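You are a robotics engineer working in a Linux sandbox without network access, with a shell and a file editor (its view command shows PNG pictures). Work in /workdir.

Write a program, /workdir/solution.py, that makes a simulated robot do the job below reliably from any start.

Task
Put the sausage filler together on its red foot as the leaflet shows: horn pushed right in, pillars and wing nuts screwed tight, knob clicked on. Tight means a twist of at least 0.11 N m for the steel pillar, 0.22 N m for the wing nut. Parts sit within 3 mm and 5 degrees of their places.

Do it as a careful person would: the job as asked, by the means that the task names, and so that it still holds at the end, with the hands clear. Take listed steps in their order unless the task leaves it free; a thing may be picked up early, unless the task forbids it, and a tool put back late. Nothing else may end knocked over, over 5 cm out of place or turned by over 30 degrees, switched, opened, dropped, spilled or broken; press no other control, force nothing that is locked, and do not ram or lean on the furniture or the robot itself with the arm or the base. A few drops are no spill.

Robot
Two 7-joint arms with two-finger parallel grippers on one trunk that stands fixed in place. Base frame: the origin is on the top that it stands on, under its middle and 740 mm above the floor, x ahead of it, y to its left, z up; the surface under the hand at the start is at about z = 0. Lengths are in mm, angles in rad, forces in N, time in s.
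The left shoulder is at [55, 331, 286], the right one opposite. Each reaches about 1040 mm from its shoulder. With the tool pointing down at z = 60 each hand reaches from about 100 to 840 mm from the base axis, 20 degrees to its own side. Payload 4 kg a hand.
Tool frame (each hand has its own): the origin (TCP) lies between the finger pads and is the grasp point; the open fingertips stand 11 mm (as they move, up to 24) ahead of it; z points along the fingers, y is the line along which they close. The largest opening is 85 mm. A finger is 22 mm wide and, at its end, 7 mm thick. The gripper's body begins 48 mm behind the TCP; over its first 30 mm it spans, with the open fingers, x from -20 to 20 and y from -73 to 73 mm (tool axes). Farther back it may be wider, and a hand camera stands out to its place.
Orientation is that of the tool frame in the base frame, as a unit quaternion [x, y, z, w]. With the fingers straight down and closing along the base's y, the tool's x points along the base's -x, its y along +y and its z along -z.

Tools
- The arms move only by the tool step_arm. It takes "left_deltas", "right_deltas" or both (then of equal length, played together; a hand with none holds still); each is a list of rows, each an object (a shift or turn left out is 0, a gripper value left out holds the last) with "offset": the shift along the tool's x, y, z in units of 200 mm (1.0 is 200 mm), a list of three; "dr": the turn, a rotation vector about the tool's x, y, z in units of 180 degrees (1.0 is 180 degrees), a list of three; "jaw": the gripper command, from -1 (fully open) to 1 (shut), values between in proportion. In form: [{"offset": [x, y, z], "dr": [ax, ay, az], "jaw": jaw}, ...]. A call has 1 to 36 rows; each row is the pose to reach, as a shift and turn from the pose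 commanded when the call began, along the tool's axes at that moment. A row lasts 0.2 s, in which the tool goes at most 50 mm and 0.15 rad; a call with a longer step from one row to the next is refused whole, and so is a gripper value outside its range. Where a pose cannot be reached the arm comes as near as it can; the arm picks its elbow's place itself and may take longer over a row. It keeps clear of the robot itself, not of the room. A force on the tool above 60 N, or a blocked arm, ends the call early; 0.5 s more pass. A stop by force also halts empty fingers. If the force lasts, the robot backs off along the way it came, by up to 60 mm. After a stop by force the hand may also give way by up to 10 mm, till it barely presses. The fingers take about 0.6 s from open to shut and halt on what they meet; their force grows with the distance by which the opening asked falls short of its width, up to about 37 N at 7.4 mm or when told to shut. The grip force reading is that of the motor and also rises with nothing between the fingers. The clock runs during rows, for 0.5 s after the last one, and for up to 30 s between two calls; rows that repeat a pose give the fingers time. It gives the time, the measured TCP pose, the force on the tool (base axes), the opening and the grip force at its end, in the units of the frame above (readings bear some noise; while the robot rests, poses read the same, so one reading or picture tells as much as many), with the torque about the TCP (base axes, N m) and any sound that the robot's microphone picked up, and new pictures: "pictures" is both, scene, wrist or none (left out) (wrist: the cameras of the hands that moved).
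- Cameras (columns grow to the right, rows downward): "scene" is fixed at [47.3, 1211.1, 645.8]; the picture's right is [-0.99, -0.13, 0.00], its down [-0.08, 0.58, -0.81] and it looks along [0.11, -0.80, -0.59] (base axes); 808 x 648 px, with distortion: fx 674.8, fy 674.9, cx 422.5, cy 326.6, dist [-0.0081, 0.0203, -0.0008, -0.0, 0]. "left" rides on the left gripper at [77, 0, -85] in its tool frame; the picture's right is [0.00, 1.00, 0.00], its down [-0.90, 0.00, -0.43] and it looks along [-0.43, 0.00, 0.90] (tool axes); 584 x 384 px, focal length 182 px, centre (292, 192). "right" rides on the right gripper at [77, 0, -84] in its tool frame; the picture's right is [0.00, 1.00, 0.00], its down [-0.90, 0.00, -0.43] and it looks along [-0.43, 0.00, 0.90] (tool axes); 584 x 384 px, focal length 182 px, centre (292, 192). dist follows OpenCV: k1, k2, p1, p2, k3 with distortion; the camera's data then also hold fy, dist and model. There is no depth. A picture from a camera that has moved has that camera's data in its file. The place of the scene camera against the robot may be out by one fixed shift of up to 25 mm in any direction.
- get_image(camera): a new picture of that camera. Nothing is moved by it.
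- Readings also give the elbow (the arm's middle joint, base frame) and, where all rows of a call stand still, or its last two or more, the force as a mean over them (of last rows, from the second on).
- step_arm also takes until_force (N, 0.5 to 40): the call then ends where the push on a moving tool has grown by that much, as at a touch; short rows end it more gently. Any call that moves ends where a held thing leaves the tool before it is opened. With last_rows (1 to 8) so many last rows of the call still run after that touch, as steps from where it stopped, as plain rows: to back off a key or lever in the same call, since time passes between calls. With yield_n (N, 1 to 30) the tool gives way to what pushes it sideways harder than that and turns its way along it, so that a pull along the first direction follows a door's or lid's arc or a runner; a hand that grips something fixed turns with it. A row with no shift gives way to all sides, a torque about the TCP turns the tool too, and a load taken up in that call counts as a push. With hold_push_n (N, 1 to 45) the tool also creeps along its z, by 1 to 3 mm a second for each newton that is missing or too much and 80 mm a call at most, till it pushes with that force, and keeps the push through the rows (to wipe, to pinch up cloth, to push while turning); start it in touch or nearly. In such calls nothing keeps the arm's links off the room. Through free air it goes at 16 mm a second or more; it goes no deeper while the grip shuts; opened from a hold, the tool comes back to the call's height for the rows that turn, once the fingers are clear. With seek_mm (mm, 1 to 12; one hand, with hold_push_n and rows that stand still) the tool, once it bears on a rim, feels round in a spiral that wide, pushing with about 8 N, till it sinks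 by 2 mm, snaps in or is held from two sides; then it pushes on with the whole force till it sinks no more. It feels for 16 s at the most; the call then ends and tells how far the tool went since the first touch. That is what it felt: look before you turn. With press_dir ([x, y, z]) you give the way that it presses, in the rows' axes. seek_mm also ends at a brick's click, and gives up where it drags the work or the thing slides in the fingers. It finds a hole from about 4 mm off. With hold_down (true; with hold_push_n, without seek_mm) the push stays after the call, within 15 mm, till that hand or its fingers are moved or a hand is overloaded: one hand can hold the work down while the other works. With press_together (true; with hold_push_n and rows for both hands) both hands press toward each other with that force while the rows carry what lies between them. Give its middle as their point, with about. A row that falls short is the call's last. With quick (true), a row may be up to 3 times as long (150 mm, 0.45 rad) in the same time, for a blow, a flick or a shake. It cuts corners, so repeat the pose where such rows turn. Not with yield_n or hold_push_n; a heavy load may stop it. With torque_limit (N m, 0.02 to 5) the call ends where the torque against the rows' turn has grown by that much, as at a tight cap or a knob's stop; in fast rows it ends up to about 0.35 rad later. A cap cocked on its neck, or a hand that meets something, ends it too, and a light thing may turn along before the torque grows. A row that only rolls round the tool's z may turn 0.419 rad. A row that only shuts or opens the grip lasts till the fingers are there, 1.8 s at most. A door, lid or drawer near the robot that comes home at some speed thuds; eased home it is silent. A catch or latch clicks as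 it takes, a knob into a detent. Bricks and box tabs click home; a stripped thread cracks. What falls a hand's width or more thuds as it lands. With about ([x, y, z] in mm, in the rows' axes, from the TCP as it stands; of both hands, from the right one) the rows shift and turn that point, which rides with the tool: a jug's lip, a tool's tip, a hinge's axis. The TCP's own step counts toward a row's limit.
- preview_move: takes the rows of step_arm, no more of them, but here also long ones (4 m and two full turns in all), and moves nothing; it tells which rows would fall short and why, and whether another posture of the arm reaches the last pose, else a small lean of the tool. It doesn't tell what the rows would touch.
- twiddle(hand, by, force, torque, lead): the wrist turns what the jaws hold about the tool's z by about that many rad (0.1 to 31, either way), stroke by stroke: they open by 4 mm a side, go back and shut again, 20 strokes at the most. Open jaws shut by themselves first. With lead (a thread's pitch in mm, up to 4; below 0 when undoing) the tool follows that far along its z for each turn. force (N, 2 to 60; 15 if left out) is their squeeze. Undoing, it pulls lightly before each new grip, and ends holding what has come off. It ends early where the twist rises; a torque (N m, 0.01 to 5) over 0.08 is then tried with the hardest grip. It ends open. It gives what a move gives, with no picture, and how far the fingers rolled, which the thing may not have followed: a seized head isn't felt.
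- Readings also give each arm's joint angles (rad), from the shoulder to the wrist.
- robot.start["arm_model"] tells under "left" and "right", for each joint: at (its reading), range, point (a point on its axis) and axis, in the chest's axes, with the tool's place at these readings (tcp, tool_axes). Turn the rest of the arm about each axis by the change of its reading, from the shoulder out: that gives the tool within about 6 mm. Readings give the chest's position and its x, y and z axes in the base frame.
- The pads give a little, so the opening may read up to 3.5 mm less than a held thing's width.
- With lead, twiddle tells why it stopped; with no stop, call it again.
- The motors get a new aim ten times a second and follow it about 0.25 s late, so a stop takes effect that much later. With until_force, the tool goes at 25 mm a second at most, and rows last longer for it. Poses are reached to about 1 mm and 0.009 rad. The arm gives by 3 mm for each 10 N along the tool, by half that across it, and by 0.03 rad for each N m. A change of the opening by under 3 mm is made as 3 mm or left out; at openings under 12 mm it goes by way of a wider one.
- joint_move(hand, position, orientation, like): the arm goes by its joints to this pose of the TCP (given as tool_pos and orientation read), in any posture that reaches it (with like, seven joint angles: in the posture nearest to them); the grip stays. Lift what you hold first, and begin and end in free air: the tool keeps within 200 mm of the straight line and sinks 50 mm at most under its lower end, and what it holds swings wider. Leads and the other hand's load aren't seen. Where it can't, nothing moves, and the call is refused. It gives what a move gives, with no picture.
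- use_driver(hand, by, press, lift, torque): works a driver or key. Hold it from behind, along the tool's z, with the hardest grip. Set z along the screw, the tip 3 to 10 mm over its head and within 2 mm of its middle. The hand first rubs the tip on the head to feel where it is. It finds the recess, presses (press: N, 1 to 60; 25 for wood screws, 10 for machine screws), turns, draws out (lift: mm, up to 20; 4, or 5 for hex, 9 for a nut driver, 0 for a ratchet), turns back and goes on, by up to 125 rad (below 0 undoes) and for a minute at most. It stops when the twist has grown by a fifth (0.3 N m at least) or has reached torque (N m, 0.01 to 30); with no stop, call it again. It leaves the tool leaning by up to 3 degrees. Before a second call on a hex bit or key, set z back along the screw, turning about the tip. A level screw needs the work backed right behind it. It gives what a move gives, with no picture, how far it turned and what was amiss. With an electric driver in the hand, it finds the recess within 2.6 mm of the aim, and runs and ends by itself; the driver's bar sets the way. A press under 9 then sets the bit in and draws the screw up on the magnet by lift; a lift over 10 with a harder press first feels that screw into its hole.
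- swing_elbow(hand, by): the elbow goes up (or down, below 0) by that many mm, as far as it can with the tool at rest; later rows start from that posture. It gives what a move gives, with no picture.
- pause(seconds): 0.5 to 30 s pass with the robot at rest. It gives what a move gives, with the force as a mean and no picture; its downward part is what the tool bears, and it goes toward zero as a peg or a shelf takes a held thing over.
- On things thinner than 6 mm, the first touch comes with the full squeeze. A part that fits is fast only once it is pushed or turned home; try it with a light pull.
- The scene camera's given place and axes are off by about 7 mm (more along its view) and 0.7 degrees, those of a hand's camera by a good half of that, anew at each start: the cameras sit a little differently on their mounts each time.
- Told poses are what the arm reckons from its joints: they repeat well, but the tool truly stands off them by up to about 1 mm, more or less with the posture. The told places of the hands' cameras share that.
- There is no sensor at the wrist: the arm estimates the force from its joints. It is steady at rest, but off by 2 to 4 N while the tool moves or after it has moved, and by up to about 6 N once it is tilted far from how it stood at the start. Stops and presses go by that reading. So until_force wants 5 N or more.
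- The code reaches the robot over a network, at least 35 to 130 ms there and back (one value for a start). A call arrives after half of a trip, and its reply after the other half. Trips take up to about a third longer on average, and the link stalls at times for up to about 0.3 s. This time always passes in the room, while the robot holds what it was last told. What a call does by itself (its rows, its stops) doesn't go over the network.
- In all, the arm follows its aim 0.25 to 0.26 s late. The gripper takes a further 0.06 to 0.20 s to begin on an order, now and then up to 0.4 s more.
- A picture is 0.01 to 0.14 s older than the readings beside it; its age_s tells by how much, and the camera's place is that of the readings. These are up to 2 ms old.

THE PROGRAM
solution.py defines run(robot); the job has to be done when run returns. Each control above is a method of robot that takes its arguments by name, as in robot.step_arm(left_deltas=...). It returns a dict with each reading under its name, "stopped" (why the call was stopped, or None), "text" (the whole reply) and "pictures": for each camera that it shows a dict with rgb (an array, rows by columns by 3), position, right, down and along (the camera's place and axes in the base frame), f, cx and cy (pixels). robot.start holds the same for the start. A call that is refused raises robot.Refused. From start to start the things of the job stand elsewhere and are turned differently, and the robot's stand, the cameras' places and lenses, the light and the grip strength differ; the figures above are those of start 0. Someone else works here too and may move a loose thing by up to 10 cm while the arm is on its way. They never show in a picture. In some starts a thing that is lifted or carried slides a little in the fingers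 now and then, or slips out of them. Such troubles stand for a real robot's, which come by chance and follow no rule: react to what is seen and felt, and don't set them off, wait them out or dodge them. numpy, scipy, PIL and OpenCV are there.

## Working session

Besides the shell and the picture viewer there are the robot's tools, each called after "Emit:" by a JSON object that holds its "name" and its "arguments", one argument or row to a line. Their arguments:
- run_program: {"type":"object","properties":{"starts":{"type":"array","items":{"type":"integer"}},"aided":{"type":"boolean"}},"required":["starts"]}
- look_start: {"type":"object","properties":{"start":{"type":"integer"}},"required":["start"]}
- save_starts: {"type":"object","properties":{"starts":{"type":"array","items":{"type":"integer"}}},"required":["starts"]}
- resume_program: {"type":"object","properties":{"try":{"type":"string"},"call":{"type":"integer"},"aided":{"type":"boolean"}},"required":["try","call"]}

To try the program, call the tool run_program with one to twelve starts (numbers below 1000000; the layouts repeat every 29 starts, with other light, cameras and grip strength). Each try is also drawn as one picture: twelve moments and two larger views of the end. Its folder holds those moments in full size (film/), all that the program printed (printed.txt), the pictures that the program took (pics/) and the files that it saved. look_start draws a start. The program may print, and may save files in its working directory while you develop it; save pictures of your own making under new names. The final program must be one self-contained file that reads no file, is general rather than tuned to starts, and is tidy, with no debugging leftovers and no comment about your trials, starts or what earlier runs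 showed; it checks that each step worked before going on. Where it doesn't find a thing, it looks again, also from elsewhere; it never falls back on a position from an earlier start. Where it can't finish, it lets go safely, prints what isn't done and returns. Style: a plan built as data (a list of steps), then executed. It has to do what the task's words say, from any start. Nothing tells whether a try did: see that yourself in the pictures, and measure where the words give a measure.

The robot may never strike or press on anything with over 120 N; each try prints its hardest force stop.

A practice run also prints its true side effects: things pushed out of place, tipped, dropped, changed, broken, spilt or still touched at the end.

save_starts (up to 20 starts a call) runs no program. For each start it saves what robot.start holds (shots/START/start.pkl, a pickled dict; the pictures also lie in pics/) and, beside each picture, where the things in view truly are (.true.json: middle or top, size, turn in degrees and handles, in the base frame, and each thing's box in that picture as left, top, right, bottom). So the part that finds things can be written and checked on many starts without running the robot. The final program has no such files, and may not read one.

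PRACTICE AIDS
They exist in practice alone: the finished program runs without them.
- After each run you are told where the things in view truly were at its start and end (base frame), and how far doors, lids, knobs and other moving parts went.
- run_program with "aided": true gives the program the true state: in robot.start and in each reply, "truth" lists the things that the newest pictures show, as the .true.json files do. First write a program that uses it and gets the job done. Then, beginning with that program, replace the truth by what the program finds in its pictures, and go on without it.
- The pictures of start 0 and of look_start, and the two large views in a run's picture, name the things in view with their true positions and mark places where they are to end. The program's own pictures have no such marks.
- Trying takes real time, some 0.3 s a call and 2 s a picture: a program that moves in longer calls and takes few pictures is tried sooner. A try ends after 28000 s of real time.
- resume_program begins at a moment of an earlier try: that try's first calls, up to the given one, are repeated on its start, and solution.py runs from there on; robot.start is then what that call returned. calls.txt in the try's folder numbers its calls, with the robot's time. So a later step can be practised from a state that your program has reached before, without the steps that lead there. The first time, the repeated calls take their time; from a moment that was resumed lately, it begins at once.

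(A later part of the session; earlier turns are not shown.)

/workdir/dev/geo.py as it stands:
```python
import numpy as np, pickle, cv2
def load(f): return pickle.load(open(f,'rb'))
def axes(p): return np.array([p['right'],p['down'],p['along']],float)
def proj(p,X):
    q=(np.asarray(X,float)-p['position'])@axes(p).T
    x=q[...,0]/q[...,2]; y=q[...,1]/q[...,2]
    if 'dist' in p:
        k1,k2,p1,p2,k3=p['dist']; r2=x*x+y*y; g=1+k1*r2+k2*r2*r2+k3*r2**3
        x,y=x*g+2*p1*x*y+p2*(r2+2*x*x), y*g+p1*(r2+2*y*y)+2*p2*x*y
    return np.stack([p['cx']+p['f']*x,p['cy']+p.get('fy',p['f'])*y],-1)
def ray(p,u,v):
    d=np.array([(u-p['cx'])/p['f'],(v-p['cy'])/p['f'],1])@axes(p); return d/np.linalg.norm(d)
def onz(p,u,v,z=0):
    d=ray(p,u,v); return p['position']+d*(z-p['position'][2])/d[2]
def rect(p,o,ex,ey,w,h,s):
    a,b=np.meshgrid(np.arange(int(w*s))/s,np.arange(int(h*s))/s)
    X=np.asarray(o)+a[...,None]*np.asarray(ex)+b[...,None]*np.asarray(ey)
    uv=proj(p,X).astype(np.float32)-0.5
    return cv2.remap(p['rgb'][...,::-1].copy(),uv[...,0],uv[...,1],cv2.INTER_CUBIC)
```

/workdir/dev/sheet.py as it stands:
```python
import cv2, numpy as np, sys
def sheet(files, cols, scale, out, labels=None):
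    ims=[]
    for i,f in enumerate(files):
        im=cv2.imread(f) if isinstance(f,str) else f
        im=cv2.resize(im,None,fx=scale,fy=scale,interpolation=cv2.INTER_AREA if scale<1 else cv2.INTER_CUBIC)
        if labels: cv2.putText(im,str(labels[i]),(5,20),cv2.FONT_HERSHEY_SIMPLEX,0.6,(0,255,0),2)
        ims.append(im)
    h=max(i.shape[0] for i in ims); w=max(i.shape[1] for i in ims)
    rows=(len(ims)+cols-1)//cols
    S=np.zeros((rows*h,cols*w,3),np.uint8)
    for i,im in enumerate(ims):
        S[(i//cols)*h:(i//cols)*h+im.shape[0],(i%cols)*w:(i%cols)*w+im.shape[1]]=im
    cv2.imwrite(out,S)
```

```bash
cd /workdir; cat > dev/t.py <<'E'
import sys,glob; sys.path.insert(0,'/workdir/dev')
from geo import *
from sheet import sheet
d=sorted(glob.glob('runs/*_start0'))[-1]
ims=[]
for k in (0,2,3,4):
    D=load(f'{d}/h{k}.pkl'); p,R=D['pose']['left']
    ax=R[:,0] if k<2 else R[:,1]
    s=1.8
    im=rect(D['pic'],p-ax*130-R[:,2]*300,ax,R[:,2],260,340,s)
    im=(255*(im/255.)**0.55).astype(np.uint8)
    for a in range(-120,121,20):
        cv2.line(im,(int((a+130)*s),0),(int((a+130)*s),im.shape[0]),(0,255,0) if a==0 else (0,120,0),1); cv2.putText(im,str(a),(int((a+130)*s)-10,im.shape[0]-5),0,0.33,(0,0,255))
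    for a in range(-300,41,20):
        cv2.line(im,(0,int((a+300)*s)),(im.shape[1],int((a+300)*s)),(0,255,0) if a==0 else (0,120,0),1); cv2.putText(im,str(a),(0,int((a+300)*s)),0,0.4,(0,0,255))
    ims.append(im)
sheet(ims,4,1,'dev/out/a.png')
E
python3 dev/t.py
```

```text
(no output)
```

View /workdir/dev/out/a.png

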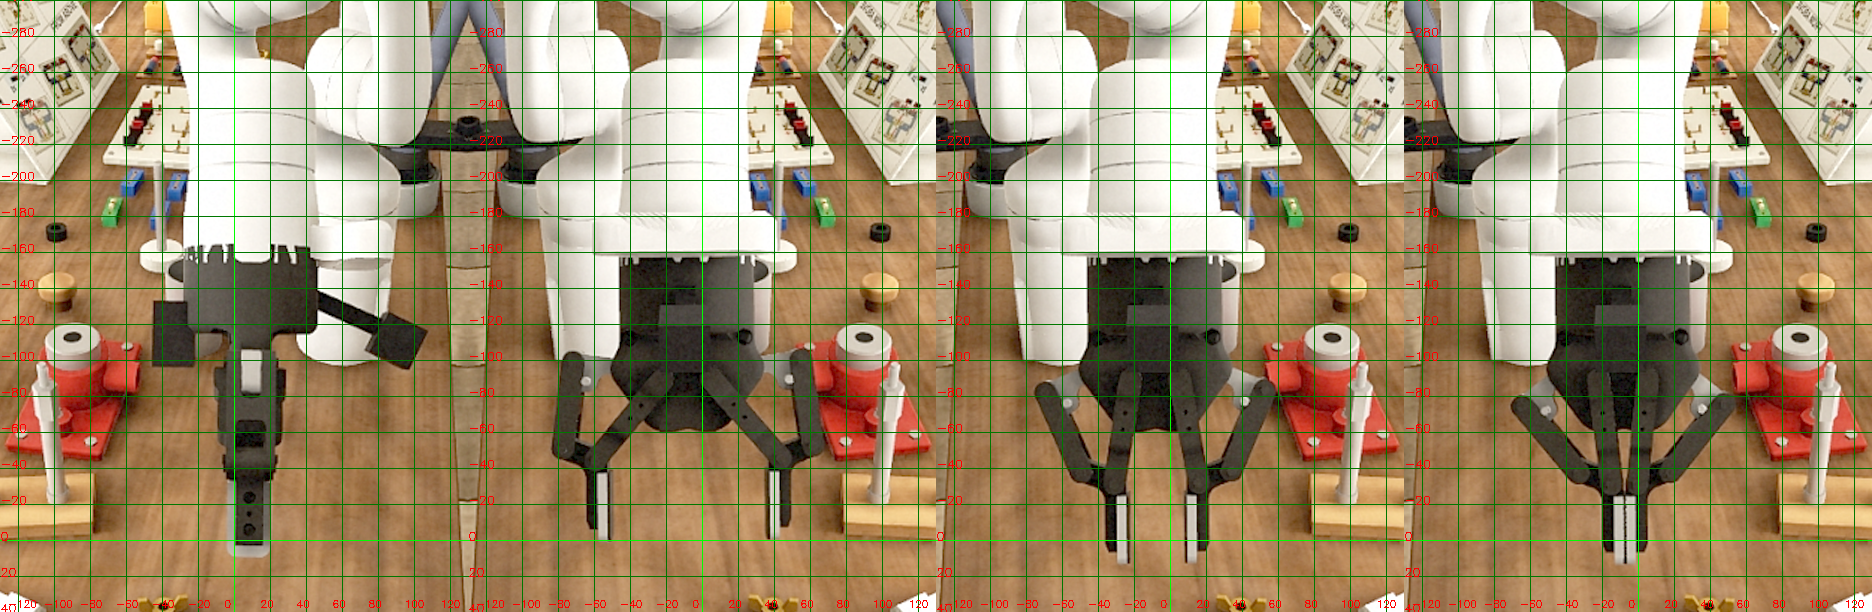

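```bash
cd /workdir
mkdir -p src; cat > dev/explore_lib.py <<'E'
import numpy as np, pickle, time
from scipy.spatial.transform import Rotation as Rot
from PIL import Image
def rz(a):
    c,s=np.cos(a),np.sin(a); return np.array([[c,-s,0],[s,c,0],[0,0,1.]])
def wrap(a): return (a+np.pi)%(2*np.pi)-np.pi
def down(yaw,tilt=0.):
    return rz(yaw)@np.diag([-1.,1,-1])@Rot.from_rotvec([0,tilt,0]).as_matrix()
def yaw_of(R): return np.arctan2(-R[0,1],R[1,1])
class Rig:
    def __init__(s,robot):
        s.r=robot; s.last=robot.start
        s.base={'left':np.array([60,330.]),'right':np.array([60,-330.])}
    def pose(s,h):
        return np.array(s.last[h+'_tool_pos'],float),Rot.from_quat(s.last[h+'_orientation']).as_matrix()
    def roll(s,h): return s.last[h+'_joint angles'][6]*(1 if h=='right' else -1)
    def polar(s,h,p,R):
        d=(p-310*R[:,2])[:2]-s.base[h]; return np.hypot(*d),np.arctan2(d[1],d[0])
    def arc(s,h,p1,R1):
        p0,R0=s.pose(h); p1=np.array(p1,float)
        az0,az1=s.polar(h,p0,R0)[1],s.polar(h,p1,R1)[1]
        y0,y1=yaw_of(R0),yaw_of(R1)
        roll1=wrap(y1-az1+np.pi)
        dy=wrap(y1-y0); dy+=2*np.pi*round((roll1-s.roll(h)+az1-az0-dy)/(2*np.pi))
        L0=rz(-y0)@R0; dl=Rot.from_matrix(L0.T@rz(-y1)@R1).as_rotvec()
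        d0,d1=p0[:2]-s.base[h],p1[:2]-s.base[h]
        r0,r1,a0,a1=np.hypot(*d0),np.hypot(*d1),np.arctan2(d0[1],d0[0]),np.arctan2(d1[1],d1[0])
        n=int(1+max(np.linalg.norm([r1-r0,max(r0,r1)*(a1-a0),p1[2]-p0[2]])/45,np.hypot(dy,np.linalg.norm(dl))/0.135))
        out=[]
        for t in np.arange(1,n+1)/n:
            r,a=r0+t*(r1-r0),a0+t*(a1-a0)
            out.append((np.r_[s.base[h]+r*np.array([np.cos(a),np.sin(a)]),p0[2]+t*(p1[2]-p0[2])],rz(y0+t*dy)@L0@Rot.from_rotvec(t*dl).as_matrix()))
        return out
    def line(s,h,p1,R1,step=45):
        p0,R0=s.pose(h); rv=Rot.from_matrix(R0.T@R1).as_rotvec(); p1=np.array(p1,float)
        n=int(1+max(np.linalg.norm(p1-p0)/step,np.linalg.norm(rv)/0.135))
        return [(p0+t*(p1-p0),R0@Rot.from_rotvec(t*rv).as_matrix()) for t in np.arange(1,n+1)/n]
    def rows(s,h,poses,jaw=None):
        p0,R0=s.pose(h)
        rows=[dict(offset=list(R0.T@(p-p0)/200),dr=list(Rot.from_matrix(R0.T@R).as_rotvec()/np.pi)) for p,R in poses]
        if jaw is not None:
            for r in rows: r['jaw']=jaw
        return rows
    def play(s,h,poses,jaw=None,**kw):
        for i in range(0,len(poses),36):
            s.last=s.r.step_arm(**{h+'_deltas':s.rows(h,poses[i:i+36],jaw)},**kw)
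        p,R=s.pose(h); e=p-poses[-1][0]
        print(f"{h} {np.round(poses[-1][0],1)} err {np.round(e,1)} rerr {np.linalg.norm(Rot.from_matrix(R.T@poses[-1][1]).as_rotvec()):.3f} roll {s.roll(h):.2f} q {s.last[h+'_joint angles']} F {s.last[h+'_ft_force']} w {s.last[h+'_width']} stop {s.last['stopped']}")
        return s.last
    def go(s,h,p,R=None,step=45,hold=0,**kw):
        L=s.line(h,p,s.pose(h)[1] if R is None else R,step)
        return s.play(h,L+[L[-1]]*hold,**kw)
    def fly(s,h,p,R,z=270,**kw):
        p0,R0=s.pose(h); p=np.array(p,float)
        if p0[2]<z-5: s.go(h,[p0[0],p0[1],z])
        s.play(h,s.arc(h,[p[0],p[1],max(z,p[2])],R))
        if p[2]<z: s.go(h,p,R,**kw)
    def ok(s,h,poses):
        k=max(1,-(-len(poses)//35)); P=poses[k-1::k]+[poses[-1]]
        return s.r.preview_move(**{h+'_deltas':s.rows(h,P)})['text']
    def shot(s,cam,name):
        r=s.r.get_image(camera=cam); pic=r['pictures'][cam]
        Image.fromarray(pic['rgb']).save(f'{name}.png')
        pickle.dump(dict(pic=pic,truth=r.get('truth'),pose={h:s.pose(h) for h in('left','right')},width=s.last.get(cam+'_width')),open(f'{name}.pkl','wb'))
        return pic
def aim(target,dist,yaw,tilt=0.0,lead=-0.25):
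    R=down(yaw,tilt); d=R@np.array([lead,0,np.sqrt(1-lead*lead)])
    return np.array(target,float)-d*dist-R@np.array([77,0,-85.]),R
E
cat > dev/e1.py <<'E'
def run(robot):
    g=Rig(robot)
    h='left'
    g.fly('right',[250,-600,420],down(2))
    def views(h,name,T,V,z=230):
        for i,(yaw,tilt,dist) in enumerate(V):
            p,R=aim(T,dist,yaw,tilt)
            t=g.ok(h,g.arc(h,[p[0],p[1],z],R)+[(p,R)])
            if 'every' not in t: print(name,i,t); continue
            g.fly(h,p,R,z=z); g.shot(h,f'{name}{i}')
    F=[272,22,0]
    g.fly(h,[272,22,140],down(-0.3))
    for i,y in enumerate([-0.3,0.7,1.6,2.4,3.14,4.0,4.8]):
        g.play(h,g.arc(h,[272,22,140],down(y))); g.shot(h,f'c{i}')
    views(h,'fs',[272,22,40],[(0,-0.6,150),(3.14,-0.6,150),(3.14,0.3,150)])
    views(h,'pil',[277,179,100],[(3.14,0,200),(1.57,-0.5,170),(4.71,-0.6,170),(4.71,-0.9,165)],z=270)
    views(h,'horn',[297,290,13],[(3.14,0,135),(1.7,0.3,135),(1.0,0.0,135)])
    views(h,'nut',[419,258,10],[(3.14,0,130),(1.57,0.2,130),(1.57,-0.3,130),(0.6,0,130)])
    views(h,'bar',[114,187,14],[(2.0,0,190),(3.0,0,190)])
    g.fly(h,[250,600,420],down(4))
    h='right'
    views(h,'pist',[173,-268,66],[(3.14,0,210),(3.5,-0.5,190),(3.5,0.2,210)])
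    views(h,'ring',[104,16,4],[(3.14,0,135),(3.6,-0.4,135),(2.7,0,160)])
    views(h,'knob2',[240,-140,17],[(3.14,0,135),(3.8,-0.7,135),(4.5,0,135)])
E
cat dev/explore_lib.py dev/e1.py > solution.py
```

```text
(no output)
```

Emit:
{"name": "run_program", "arguments": {
  "starts": [21],
  "aided": true
}}

```text
start 21: the program ran to its end; ended at 138 s after 115 calls; force stops 1, the hardest at 60 N; side effects: none; picture: runs/009_start21/film.png
truly, at the start (base frame, mm): orange seal ring middle [104.0, 16.0, 4.0], turned 2.0 degrees; steel barrel middle [130.0, -135.0, 45.0], turned -175.0 degrees; white piston middle [173.0, -268.0, 66.0], turned 106.0 degrees; red crossbar middle [114.0, 187.0, 7.0], turned 107.0 degrees; rubber buffer middle [345.0, -73.0, 7.0], turned 86.0 degrees; white filling horn middle [297.0, 290.0, 13.0], turned -75.0 degrees; steel pillar middle [247.0, 178.0, 88.0], turned -88.0 degrees; steel pillar middle [307.0, 180.0, 88.0], turned -88.0 degrees; wing nut middle [192.0, 329.0, 11.0], turned 112.0 degrees; wing nut middle [419.0, 258.0, 11.0], turned 5.0 degrees; wooden push knob middle [240.0, -140.0, 17.0], turned 114.0 degrees; sausage filler leaflet middle [527.0, -5.0, 133.0], turned -99.0 degrees; notched end panel middle [402.0, 475.0, 112.0], turned 90.0 degrees; notched end panel middle [362.0, 475.0, 112.0], turned 90.0 degrees; clear front panel middle [322.0, 475.0, 112.0], turned 90.0 degrees; white back panel middle [282.0, 475.0, 112.0], turned 90.0 degrees
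truly, at the end (base frame, mm): orange seal ring middle [104.0, 16.0, 4.0], turned 2.0 degrees; steel barrel middle [130.0, -135.0, 45.0], turned -175.0 degrees; white piston middle [173.0, -268.0, 66.0], turned 106.0 degrees; red crossbar middle [114.0, 187.0, 7.0], turned 107.0 degrees; rubber buffer middle [345.0, -73.0, 7.0], turned 86.0 degrees; white filling horn middle [297.0, 290.0, 13.0], turned -75.0 degrees; steel pillar middle [247.0, 178.0, 88.0], turned -88.0 degrees; steel pillar middle [307.0, 180.0, 88.0], turned -88.0 degrees; wing nut middle [192.0, 329.0, 11.0], turned 112.0 degrees; wing nut middle [419.0, 258.0, 11.0], turned 5.0 degrees; wooden push knob middle [240.0, -140.0, 17.0], turned 114.0 degrees; blue link middle [252.0, -347.0, 8.0], turned -87.0 degrees; blue link middle [190.0, -345.0, 8.0], turned -94.0 degrees; green resistor block middle [314.0, -346.0, 11.0], turned -87.0 degrees; blue link middle [245.0, -427.0, 8.0], turned -89.0 degrees; blue link middle [185.0, -430.0, 8.0], turned -87.0 degrees
e from here; it does with the tool turned by [-0.262, 0.0, 0.0] rad about the base axes)
right [ 194.  -260.7  230. ] err [-0.5  0.3  1. ] rerr 0.006 roll -0.10 q [0.089, 0.148, -0.363, 2.121, 0.0, 1.375, -0.105] F [-0.2, -1.2, 0.6] w 85.3 stop None
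right [ 84.2   6.2 230. ] err [ 0.1 -0.8  0. ] rerr 0.003 roll -0.90 q [0.798, 0.422, -0.613, 1.763, -0.089, 1.272, -0.902] F [-0.2, -2.3, -0.3] w 85.3 stop None
right [84.2  6.2 62.9] err [ 0.3  0.4 -0.5] rerr 0.003 roll -0.89 q [0.895, 0.726, -0.501, 1.953, 0.026, 0.796, -0.892] F [-0.1, 0.3, 0.1] w 85.3 stop None
right [ 84.5   6.6 230. ] err [-0.9  0.   0.8] rerr 0.003 roll -0.90 q [0.805, 0.421, -0.606, 1.759, -0.091, 1.274, -0.902] F [0.1, -1.5, 0.6] w 85.3 stop None
right [ 70.5  31.8 230. ] err [-0.3  0.1 -0.8] rerr 0.004 roll -2.11 q [1.197, 0.246, -0.424, 1.871, 0.119, 1.049, -2.11] F [0.3, -0.6, -0.9] w 85.3 stop None
right [70.5 31.8 73.9] err [-0.6  0.1  0.3] rerr 0.005 roll -2.27 q [1.316, 0.531, -0.304, 2.094, 0.29, 0.56, -2.269] F [0.8, -0.7, 0.1] w 85.3 stop None
right [ 69.9  31.9 230. ] err [ 1.1 -0.9  0.7] rerr 0.004 roll -2.09 q [1.208, 0.241, -0.401, 1.869, 0.105, 1.054, -2.091] F [-0.7, -0.6, -1.2] w 85.3 stop None
right [ 196.8 -139.9  230. ] err [-0.2 -0.3 -0.5] rerr 0.006 roll -0.92 q [0.724, -0.075, -0.195, 2.203, -0.021, 1.012, -0.915] F [-0.2, 0.5, -0.7] w 85.3 stop None
right [ 196.8 -139.9   62.7] err [-0.5 -0.1 -0.1] rerr 0.008 roll -1.21 q [0.827, 0.389, -0.155, 2.505, 0.25, 0.264, -1.21] F [-0.3, 1.1, 0.5] w 85.3 stop None
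right [ 196.3 -140.   230. ] err [ 0.9 -0.4  0. ] rerr 0.003 roll -0.91 q [0.623, -0.077, -0.298, 2.197, -0.019, 1.016, -0.909] F [0.4, -1.6, -0.9] w 85.3 stop None
right [ 237.1 -142.2  230. ] err [ 0.3 -0.1  0.2] rerr 0.009 roll -0.18 q [0.574, 0.527, -0.246, 1.693, 0.005, 1.632, -0.178] F [-3.0, -1.7, 2.4] w 85.3 stop None
right [ 237.1 -142.2   79.8] err [-0.3  0.  -0.2] rerr 0.006 roll -0.19 q [0.604, 0.796, -0.213, 1.817, 0.059, 1.241, -0.194] F [-2.1, 1.5, 1.2] w 85.3 stop None
right [ 236.8 -142.2  230. ] err [ 0.4 -1.2  0.7] rerr 0.009 roll -0.18 q [0.576, 0.518, -0.246, 1.7, 0.01, 1.625, -0.182] F [-0.3, -0.2, 0.1] w 85.3 stop None
right [ 230.9 -182.3  230. ] err [-0.3  0.2 -0.3] rerr 0.006 roll 0.69 q [0.403, -0.096, -0.279, 2.217, -0.026, 1.018, 0.695] F [0.2, 0.0, -0.5] w 85.3 stop None
right [ 230.9 -182.3   62.7] err [-0.8  0.1 -0.5] rerr 0.005 roll 0.46 q [0.604, 0.379, -0.127, 2.532, 0.182, 0.237, 0.464] F [1.5, -2.1, -0.1] w 85.3 stop None
```

```bash
cd /workdir; grep -v "stop None" runs/009_start21/printed.txt | cut -c1-420; python3 - <<'E'
import sys; sys.path.insert(0,'/workdir/dev')
from sheet import sheet
import glob,cv2
f=[x for n in ['fs','pil','horn','nut','bar','pist','ring','knob2'] for x in sorted(glob.glob(f'runs/009_start21/{n}?.png'))]
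f+=[f'runs/006_start21/{n}.png' for n in ['buf0','buf1','knob1','barrel0','barrel1']]
ims=[cv2.imread(x)[30:260,172:412] for x in f]
sheet(ims,7,1.15,'dev/out/a.png',[x.split('/')[-1] for x in f])
E
```

```text
fs 0 left hand would fall short: row 12, 13, 14, 15, 16, 17, 18, 19 (row 12: the arm would meet the robot's body; short by 2.0 mm and 1.99 rad; another posture of the arm reaches the last pose)
horn 0 left hand would fall short: row 15, 16 (row 15: joint 4 at its end (1 is at the shoulder); short by 42.0 mm and 0.0 rad; no clear posture reaches the last pose from here; it does with the tool turned by [0.262, 0.0, 0.0] rad about the base axes)
left [289.9 344.4  43.9] err [ 8.1  2.9 99.9] rerr 0.051 roll -2.20 q [-0.29, 0.145, 0.129, 2.393, -0.421, 0.703, 2.197] F [-2.7, -1.7, 5.0] w 85.3 stop stopped in row 5 (left hand): the force on the tool passed its limit at 60 N (the readings are from after the stop); the commanded pose is now the measured one
bar 0 left hand would fall short: row 14, 15 (row 14: joint 4 at its end (1 is at the shoulder); short by 68.0 mm and 0.0 rad; no clear posture reaches the last pose from here; it does with the tool turned by [0.244, 0.105, 0.0] rad about the base axes)
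bar 1 left hand would fall short: row 19, 20 (row 19: joint 4 at its end (1 is at the shoulder); short by 57.0 mm and 0.0 rad; no clear posture reaches the last pose from here; it does with the tool turned by [0.262, -0.035, 0.0] rad about the base axes)
pist 0 right hand would fall short: row 15, 16 (row 15: joint 4 at its end (1 is at the shoulder); short by 10.0 mm and 0.0 rad; no clear posture reaches the last pose from here; it does with the tool turned by [-0.262, 0.0, 0.0] rad about the base axes)
pist 2 right hand would fall short: row 4, 5, 6, 7, 8 (row 4: the arm would meet the robot's body; short by 5.0 mm and 0.035 rad; no clear posture reaches the last pose from here)
ring 0 right hand would fall short: row 11, 12 (row 11: the arm would meet the robot's body; short by 18.0 mm and 0.0 rad; no clear posture reaches the last pose from here; it does with the tool turned by [-0.262, 0.0, 0.0] rad about the base axes)
```

View /workdir/dev/out/a.png

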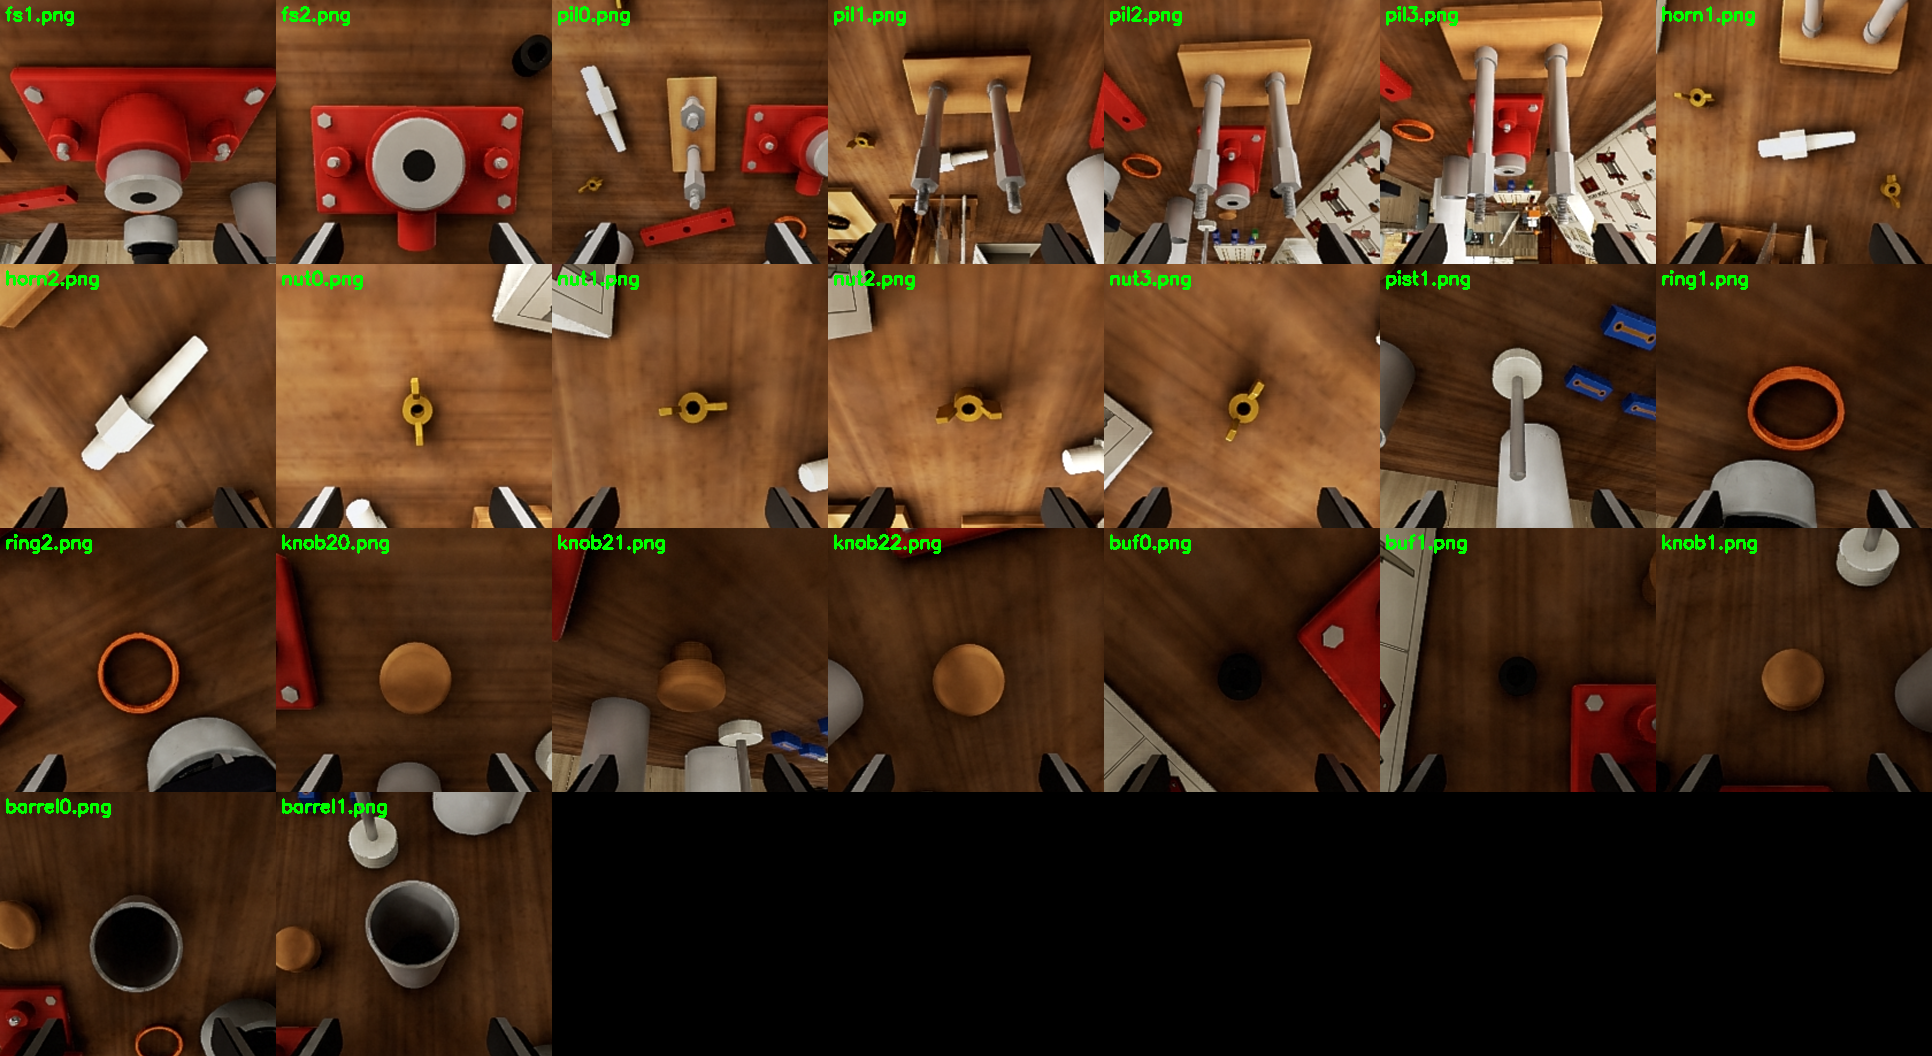

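```bash
cd /workdir; cat > src/00_head.py <<'E'
"""Put the sausage filler together on its red foot, in the order of the leaflet.

Lengths are in mm, angles in rad, forces in N; places are in the robot's base frame.
"""
from collections import namedtuple
from dataclasses import dataclass
from functools import cached_property

import cv2
import numpy as np
from scipy.spatial import ConvexHull
from scipy.spatial.transform import Rotation

PI = np.pi
X, Y, Z = np.eye(3)
E
cat > src/10_geometry.py <<'E'
# ------------------------------------------------------------------ geometry

def wrap(angle, period=2 * PI):
    return (angle + period / 2) % period - period / 2


def turn(vector):
    return Rotation.from_rotvec(vector).as_matrix()


def turn_of(matrix):
    return Rotation.from_matrix(matrix).as_rotvec()


def heading(yaw):
    return np.array([np.cos(yaw), np.sin(yaw), 0.0])


def bearing(vector):
    return np.arctan2(vector[1], vector[0])


def length(vector):
    return np.linalg.norm(vector, axis=-1)


class Pose(namedtuple("Pose", "p R")):
    """A place p and axes R (as columns)."""

    def __matmul__(self, other):
        return Pose(self.apply(other.p), self.R @ other.R)

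    def apply(self, points):
        return np.asarray(points, float) @ self.R.T + self.p

    def inverse(self):
        return Pose(-self.p @ self.R, self.R.T)

    def moved(self, shift):
        return Pose(self.p + shift, self.R)

    def at_height(self, z):
        return self.moved((z - self.p[2]) * Z)

    def nudged(self, change, about=(0, 0, 0)):
        """Shifted by change[:3], and turned by change[3:] about a point of its own."""
        R = turn(change[3:]) @ self.R
        return Pose(self.apply(about) + change[:3] - R @ about, R)

    @property
    def yaw(self):
        return np.arctan2(-self.R[0, 1], self.R[1, 1])


def upright(x, y, z=0.0, yaw=0.0):
    return Pose(np.array([x, y, z], float), turn(yaw * Z))


def pointing_down(yaw, tilt=0.0):
    """Tool axes whose camera faces along yaw; a tilt swings the fingers to the camera's side."""
    return turn(yaw * Z) @ np.diag([-1.0, 1.0, -1.0]) @ turn(tilt * Y)


class Solid:
    """A convex piece between two polygons, with sample points along its edges."""

    def __init__(self, lower, upper, outlined=True, opaque=True):
        self.corners = np.vstack([lower, upper])
        self.planes = np.unique(ConvexHull(self.corners).equations.round(5), axis=0)
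        self.outlined, self.opaque = outlined, opaque

    def edges(self, spacing):
        """Rows of point, direction and the normals of the two faces that meet there."""
        lower, upper = np.split(self.corners, 2)
        pairs = [(lower, np.roll(lower, 1, 0)), (upper, np.roll(upper, 1, 0)), (lower, upper)]
        for starts, ends in pairs if self.opaque else pairs[1:2]:
            for a, b in zip(starts, ends):
                touching = np.abs(self.planes @ np.append((a + b) / 2, 1)) < 0.01
                faces = self.planes[touching, :3]
                other = faces[np.argmin(faces @ faces[0])]
                normals = (faces[0], other) if self.opaque else (self.top, self.top)
                count = max(1, round(length(b - a) / spacing))
                for t in (np.arange(count) + 0.5) / count:
                    yield np.r_[a + t * (b - a), (b - a) / length(b - a), *normals]

    @property
    def top(self):
        lower, upper = np.split(self.corners, 2)
        axis = upper.mean(0) - lower.mean(0)
        return axis / length(axis)

    def hides(self, points, eye):
        """Which of the points lie behind or inside this piece, as seen from the eye."""
        depth = points @ self.planes[:, :3].T + self.planes[:, 3] + 0.4
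        slope = (eye - points) @ self.planes[:, :3].T
        share = -depth / np.where(np.abs(slope) < 1e-9, 1e-9, slope)
        enters = np.where(slope < 0, share, 0).max(1)
        leaves = np.where(slope >= 0, share, 1).min(1)
        return enters < leaves


def rod(radius, start, end, end_radius=None, sides=32, at=(0, 0), along=Z, **options):
    """A cylinder, cone or prism; along=X lays it down, and at is then (y, z)."""
    angles = 2 * PI * np.arange(sides) / sides
    ring = np.c_[np.cos(angles), np.sin(angles)]
    order = [0, 1, 2] if along is Z else [2, 0, 1]
    ends = [(radius, start), (end_radius or radius, end)]
    return Solid(*[np.c_[r * ring + at, np.full(sides, h)][:, order] for r, h in ends], **options)


def hole(radius, height, **options):
    return rod(radius, height - 1, height, opaque=False, **options)


def box(xs, ys, zs, **options):
    outline = [(xs[0], ys[0]), (xs[1], ys[0]), (xs[1], ys[1]), (xs[0], ys[1])]
    return Solid(*[np.array([(x, y, z) for x, y in outline], float) for z in zs], **options)


class Shape:
    """A thing made of convex pieces."""

    def __init__(self, *solids, spacing=2.5):
        self.solids, self.spacing = solids, spacing

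    @cached_property
    def edges(self):
        return np.array([row for solid in self.solids if solid.outlined
                         for row in solid.edges(self.spacing)])

    def hides(self, points, eye):
        return np.any([solid.hides(points, eye) for solid in self.solids if solid.opaque], axis=0)

    def outline(self, eye):
        """Points and directions of the edges that show from the eye, in the shape's own axes."""
        points, directions, first, second = np.split(self.edges, 4, axis=1)
        facing = [((eye - points) * normal).sum(1) > 0 for normal in (first, second)]
        cosine = (first * second).sum(1)
        sharp = (cosine < 0.8) | (cosine > 0.9999)
        shows = (facing[0] ^ facing[1]) | (sharp & facing[0])
        shows[shows] = ~self.hides(points[shows], eye)
        return points[shows], directions[shows]
E
cat > dev/vis.py <<'E'
import sys,os,glob,pickle
_src=''.join(open(f).read()+'\n' for f in sorted(glob.glob('/workdir/src/[0-1]*.py')))
exec(_src)
from scipy.optimize import least_squares
from sheet import sheet
class V:
    def __init__(s,f,eye=np.zeros(7)):
        D=pickle.load(open(f,'rb')); p=D['pic']; s.D=D
        s.told=Pose(np.array(p['position']),np.c_[p['right'],p['down'],p['along']]); s.f=p['f']; s.c=np.array([p['cx'],p['cy']])-0.5
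        s.rgb=p['rgb']; s.img=cv2.GaussianBlur(p['rgb'].astype(np.float32),(0,0),0.6); s.eye=eye
    def cam(s,eye=None):
        e=s.eye if eye is None else eye
        return s.told@Pose(e[:3],turn(e[3:6]))
    def proj(s,P,eye=None):
        e=s.eye if eye is None else eye
        q=s.cam(e).inverse().apply(P); return s.c+s.f*(1+e[6])*q[...,:2]/q[...,2:]
def search(v,uv,n,reach):
    st=np.arange(-reach-1,reach+1.01,0.5)
    g=(uv[:,None]+st[None,:,None]*n[:,None]).astype(np.float32)
    prof=cv2.remap(v.img,g[...,0],g[...,1],cv2.INTER_CUBIC,borderMode=cv2.BORDER_REPLICATE)
    d=length(prof[:,2:]-prof[:,:-2]); st=st[1:-1]
    peak=(d[:,1:-1]>=d[:,2:])&(d[:,1:-1]>=d[:,:-2])
    sc=peak*d[:,1:-1]*np.exp(-0.5*(st[1:-1]/reach)**2); k=sc.argmax(1)+1; i=np.arange(len(k))
    a,b,c=d[i,k-1],d[i,k],d[i,k+1]
    off=st[k]+0.25*(a-c)/np.minimum(a-2*b+c,-1e-6)
    w=np.where(sc.max(1)>0,b/(prof.mean((1,2))+20),0)
    return off,w**2/(w**2+0.15**2)
def fitdims(views,build,d0,free,pose,eye=None,posefree=(0,1,5),eyefree=(),reaches=(5,3,2,1.5,1.5),verbose=True):
    d=dict(d0); eye=np.array(views[0].eye if eye is None else eye,float)
    for reach in reaches:
        sh=build(**d); data=[]
        E=sh.edges
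        dE=[]
        for k in free:
            dd=dict(d); dd[k]+=0.01; s2=build(**dd)
            # displacement of the sample points by interpolation of the corners
            E2=s2.edges
            if len(E2)!=len(E):
                dd[k]-=0.02; E2=build(**dd).edges; dE.append(-(E2[:,:3]-E[:,:3])/0.01)
            else: dE.append((E2[:,:3]-E[:,:3])/0.01)
        dE=np.array(dE).reshape(len(free),len(E),3)
        key={tuple(p):i for i,p in enumerate(E[:,:3])}
        for v in views:
            v.eye=eye
            P,T=sh.outline(pose.inverse().apply(v.cam().p)); idx=np.array([key[tuple(p)] for p in P])
            uv=v.proj(pose.apply(P)); t=v.proj(pose.apply(P+0.1*T))-uv; t/=length(t)[:,None]; n=t[:,::-1]*[1,-1]
            ok=(uv[:,1]<222)&(uv[:,1]>3)&(uv[:,0]>3)&(uv[:,0]<580)
            off,w=search(v,uv,n,reach); w=w*ok
            data.append((v,idx,n,uv+off[:,None]*n,w))
        def un(x):
            c=np.zeros(6); c[list(posefree)]=x[:len(posefree)]; e=eye.copy(); e[list(eyefree)]+=x[len(posefree):len(posefree)+len(eyefree)]
            return pose.nudged(c),e,x[len(posefree)+len(eyefree):]
        def res(x):
            p,e,dd=un(x); Q=p.apply(E[:,:3]+np.tensordot(dd,dE,1))
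            return np.concatenate([((v.proj(Q[idx],e)-q)*n).sum(1)*np.sqrt(w) for v,idx,n,q,w in data]+[0.05*dd])
        r=least_squares(res,np.zeros(len(posefree)+len(eyefree)+len(free)),loss='cauchy',f_scale=reach/4,x_scale='jac')
        pose,eye,dd=un(r.x)
        for k,x in zip(free,dd): d[k]+=x
    for v in views: v.eye=eye
    if verbose: print('pose',pose.p.round(2),round(np.degrees(pose.yaw),2),'eye',eye.round(4),'mad',np.median(abs(r.fun[r.fun!=0])).round(3),{k:round(float(d[k]),2) for k in free})
    return pose,eye,d
def draw(v,sh,pose,size=60,zoom=5,centre=None,gamma=0.7):
    P,T=sh.outline(pose.inverse().apply(v.cam().p)); uv=v.proj(pose.apply(P))
    c=np.round((uv.min(0)+uv.max(0))/2 if centre is None else centre).astype(int)
    im=cv2.copyMakeBorder(v.rgb[...,::-1].copy(),200,200,200,200,0)[c[1]+200-size:c[1]+200+size,c[0]+200-size:c[0]+200+size]
    im=cv2.resize((255*(im/255.)**gamma).astype(np.uint8),None,fx=zoom,fy=zoom,interpolation=cv2.INTER_CUBIC)
    for u in (uv-c+size+0.5)*zoom-0.5: cv2.circle(im,tuple(int(x) for x in np.round(u*16)),14,(0,255,0),-1,cv2.LINE_AA,4)
    return im
E
cat > dev/m_foot.py <<'E'
from vis import *
def foot(pw=45,pl=90,pt=12,bx=32,by=77,br=7,bh=17,R=34,Rh=50,sr=25,sh=70,hr=8,sy=62,bor=13,boh=30,str_=4,sth=42,kr=15,kz=30,kx=-62,ch=1.5):
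    return Shape(box((-pw,pw),(-pl,pl),(0,pt)),*[rod(br,pt,bh,sides=6,at=(a*bx,b*by)) for a in(-1,1) for b in(-1,1)],
      rod(R,pt,Rh),rod(sr,Rh,sh-ch),rod(sr,sh-ch,sh,sr-ch),hole(hr,sh),*[rod(bor,pt,boh,at=(0,b*sy)) for b in(-1,1)],*[rod(str_,boh,sth,sides=16,at=(0,b*sy)) for b in(-1,1)],
      rod(kr,kx,-20,at=(0,kz),along=X))
if __name__=='__main__':
    import inspect
    d0={k:float(p.default) for k,p in inspect.signature(foot).parameters.items()}
    views=[V(f'../runs/009_start21/c{i}.pkl') for i in range(7)]
    pose=upright(272,22,0,0)
    simple=lambda **d: Shape(box((-d['pw'],d['pw']),(-d['pl'],d['pl']),(0,d['pt'])),rod(d['sr'],50,d['sh']),hole(d['hr'],d['sh']),rod(34,12,50,outlined=False),rod(15,-62,-20,at=(0,30),along=X,outlined=False))
    pose,eye,d=fitdims(views,simple,d0,['pw','pl','sr','sh','hr'],pose,eyefree=range(6),reaches=(10,8,6,4,3,2,2))
    pickle.dump((pose.p,pose.R,eye,d),open('out/foot0.pkl','wb'))
    views+= [V(f'../runs/009_start21/fs{i}.pkl',eye) for i in (1,2)]
    sheet([draw(views[i],foot(**d),pose,size=110,zoom=3) for i in (0,2,4,6,7,8)],3,1,'out/a.png')
E
cd dev; time python3 m_foot.py
```

```text
pose [262.64  20.11   0.  ] 1.09 eye [-2.52510e+00 -1.21610e+00  3.45376e+01  6.60000e-03  8.10000e-03
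 -2.13000e-02  0.00000e+00] mad 0.298 {'pw': 38.25, 'pl': 73.36, 'sr': 21.46, 'sh': 66.16, 'hr': 7.26}
real	0m2.889s
user	0m4.040s
sys	0m0.188s
```

View /workdir/dev/out/a.png

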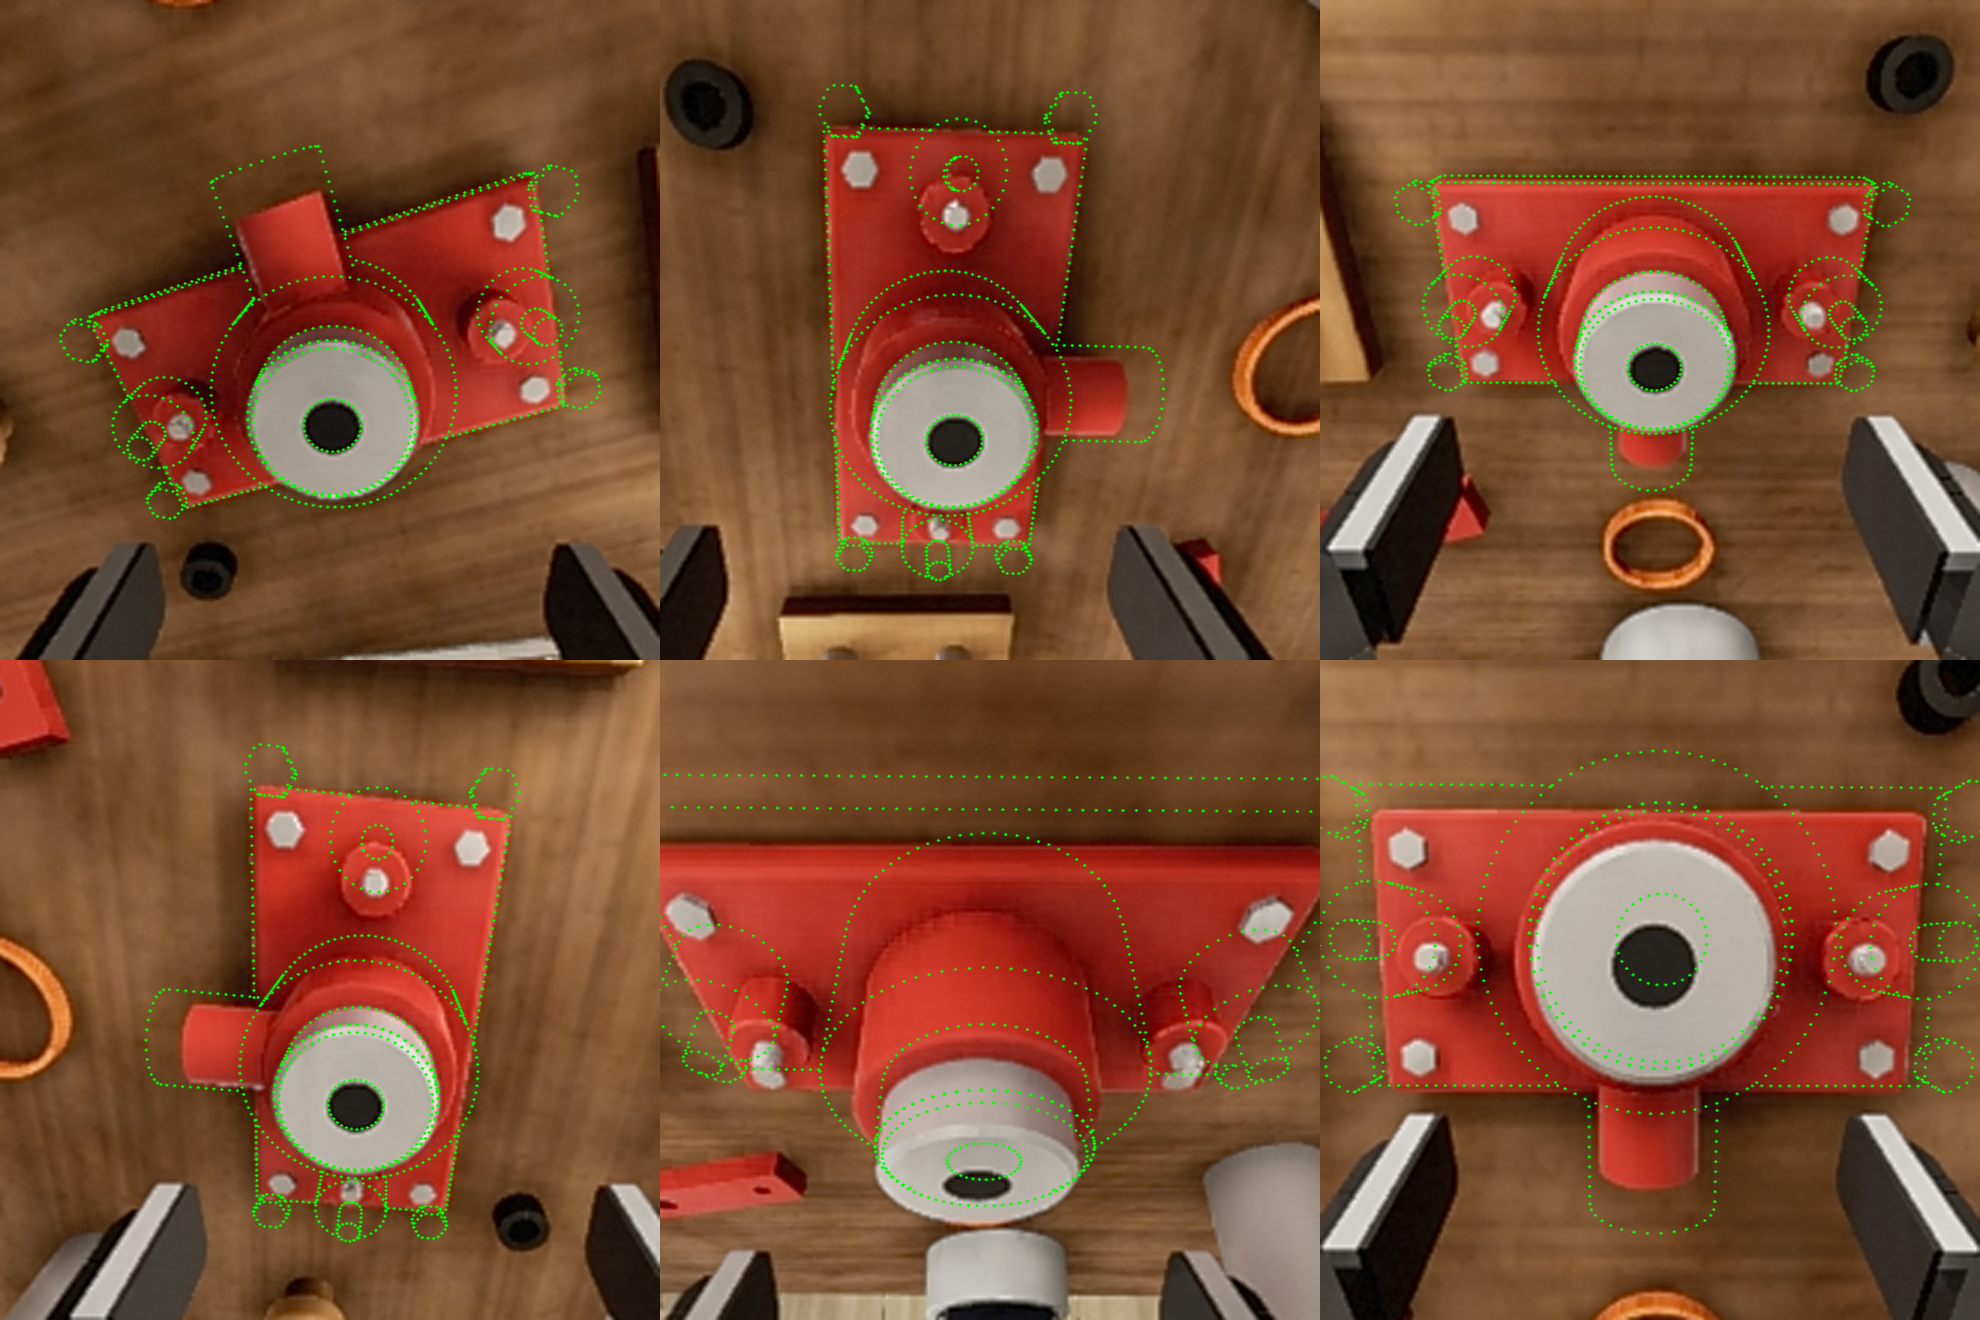

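```bash
cd /workdir/dev; python3 - <<'E'
from m_foot import *
import inspect
d0={k:float(p.default) for k,p in inspect.signature(foot).parameters.items()}
views=[V(f'../runs/009_start21/c{i}.pkl') for i in range(7)]+[V(f'../runs/009_start21/fs{i}.pkl') for i in (1,2)]+[V(f'../runs/006_start21/f{i}.pkl') for i in range(8)]
pose=upright(263,20,0,0.02)
d0.update(pw=46,pl=88,sr=26,sh=74,hr=8.7,bx=33,by=75,br=6,R=33,Rh=50,sy=62,bor=12,boh=30,sth=40,kr=14,kx=-62)
simple=lambda **d: Shape(box((-d['pw'],d['pw']),(-d['pl'],d['pl']),(0,d['pt'])),rod(d['sr'],50,d['sh']),hole(d['hr'],d['sh']),rod(34,12,50,outlined=False),rod(15,-62,-20,at=(0,30),along=X,outlined=False))
pose,eye,d=fitdims(views,simple,d0,['pw','pl','sr','sh','hr'],pose,eyefree=(0,1,5),reaches=(10,8,6,4))
pose,eye,d=fitdims(views,simple,d,['pw','pl','sr','sh','hr','pt'],pose,eyefree=range(6),reaches=(6,4,3,2,2))
pose,eye,d=fitdims(views,foot,d,list(d),pose,eyefree=range(6),reaches=(5,4,3,3,2,2,1.5,1.5))
pickle.dump((pose.p,pose.R,eye,d),open('out/foot0.pkl','wb'))
sheet([draw(views[i],foot(**d),pose,size=110,zoom=3) for i in (0,2,7,8,11,15)],3,1,'out/a.png')
E
```

```text
pose [260.62  19.98   0.  ] -0.07 eye [-1.5448  0.1682  0.      0.      0.     -0.0025  0.    ] mad 0.456 {'pw': 45.17, 'pl': 86.3, 'sr': 25.54, 'sh': 73.85, 'hr': 8.73}
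pose [260.34  19.99   0.  ] -0.07 eye [-1.3928e+00  2.8500e-02 -2.0495e+00 -0.0000e+00 -9.0000e-04 -2.4000e-03
  0.0000e+00] mad 0.279 {'pw': 46.39, 'pl': 88.62, 'sr': 26.07, 'sh': 73.22, 'hr': 8.95, 'pt': 8.46}
pose [260.42  20.01   0.  ] -0.1 eye [-1.4116e+00 -1.0960e-01 -1.9431e+00 -9.0000e-04 -8.0000e-04 -1.9000e-03
  0.0000e+00] mad 0.257 {'pw': 46.24, 'pl': 88.34, 'pt': 9.05, 'bx': 33.26, 'by': 75.52, 'br': 6.07, 'bh': 14.12, 'R': 34.27, 'Rh': 53.82, 'sr': 26.16, 'sh': 72.62, 'hr': 8.99, 'sy': 62.68, 'bor': 11.79, 'boh': 28.3, 'str_': 3.78, 'sth': 36.14, 'kr': 14.87, 'kz': 33.39, 'kx': -62.59, 'ch': -0.0}
```

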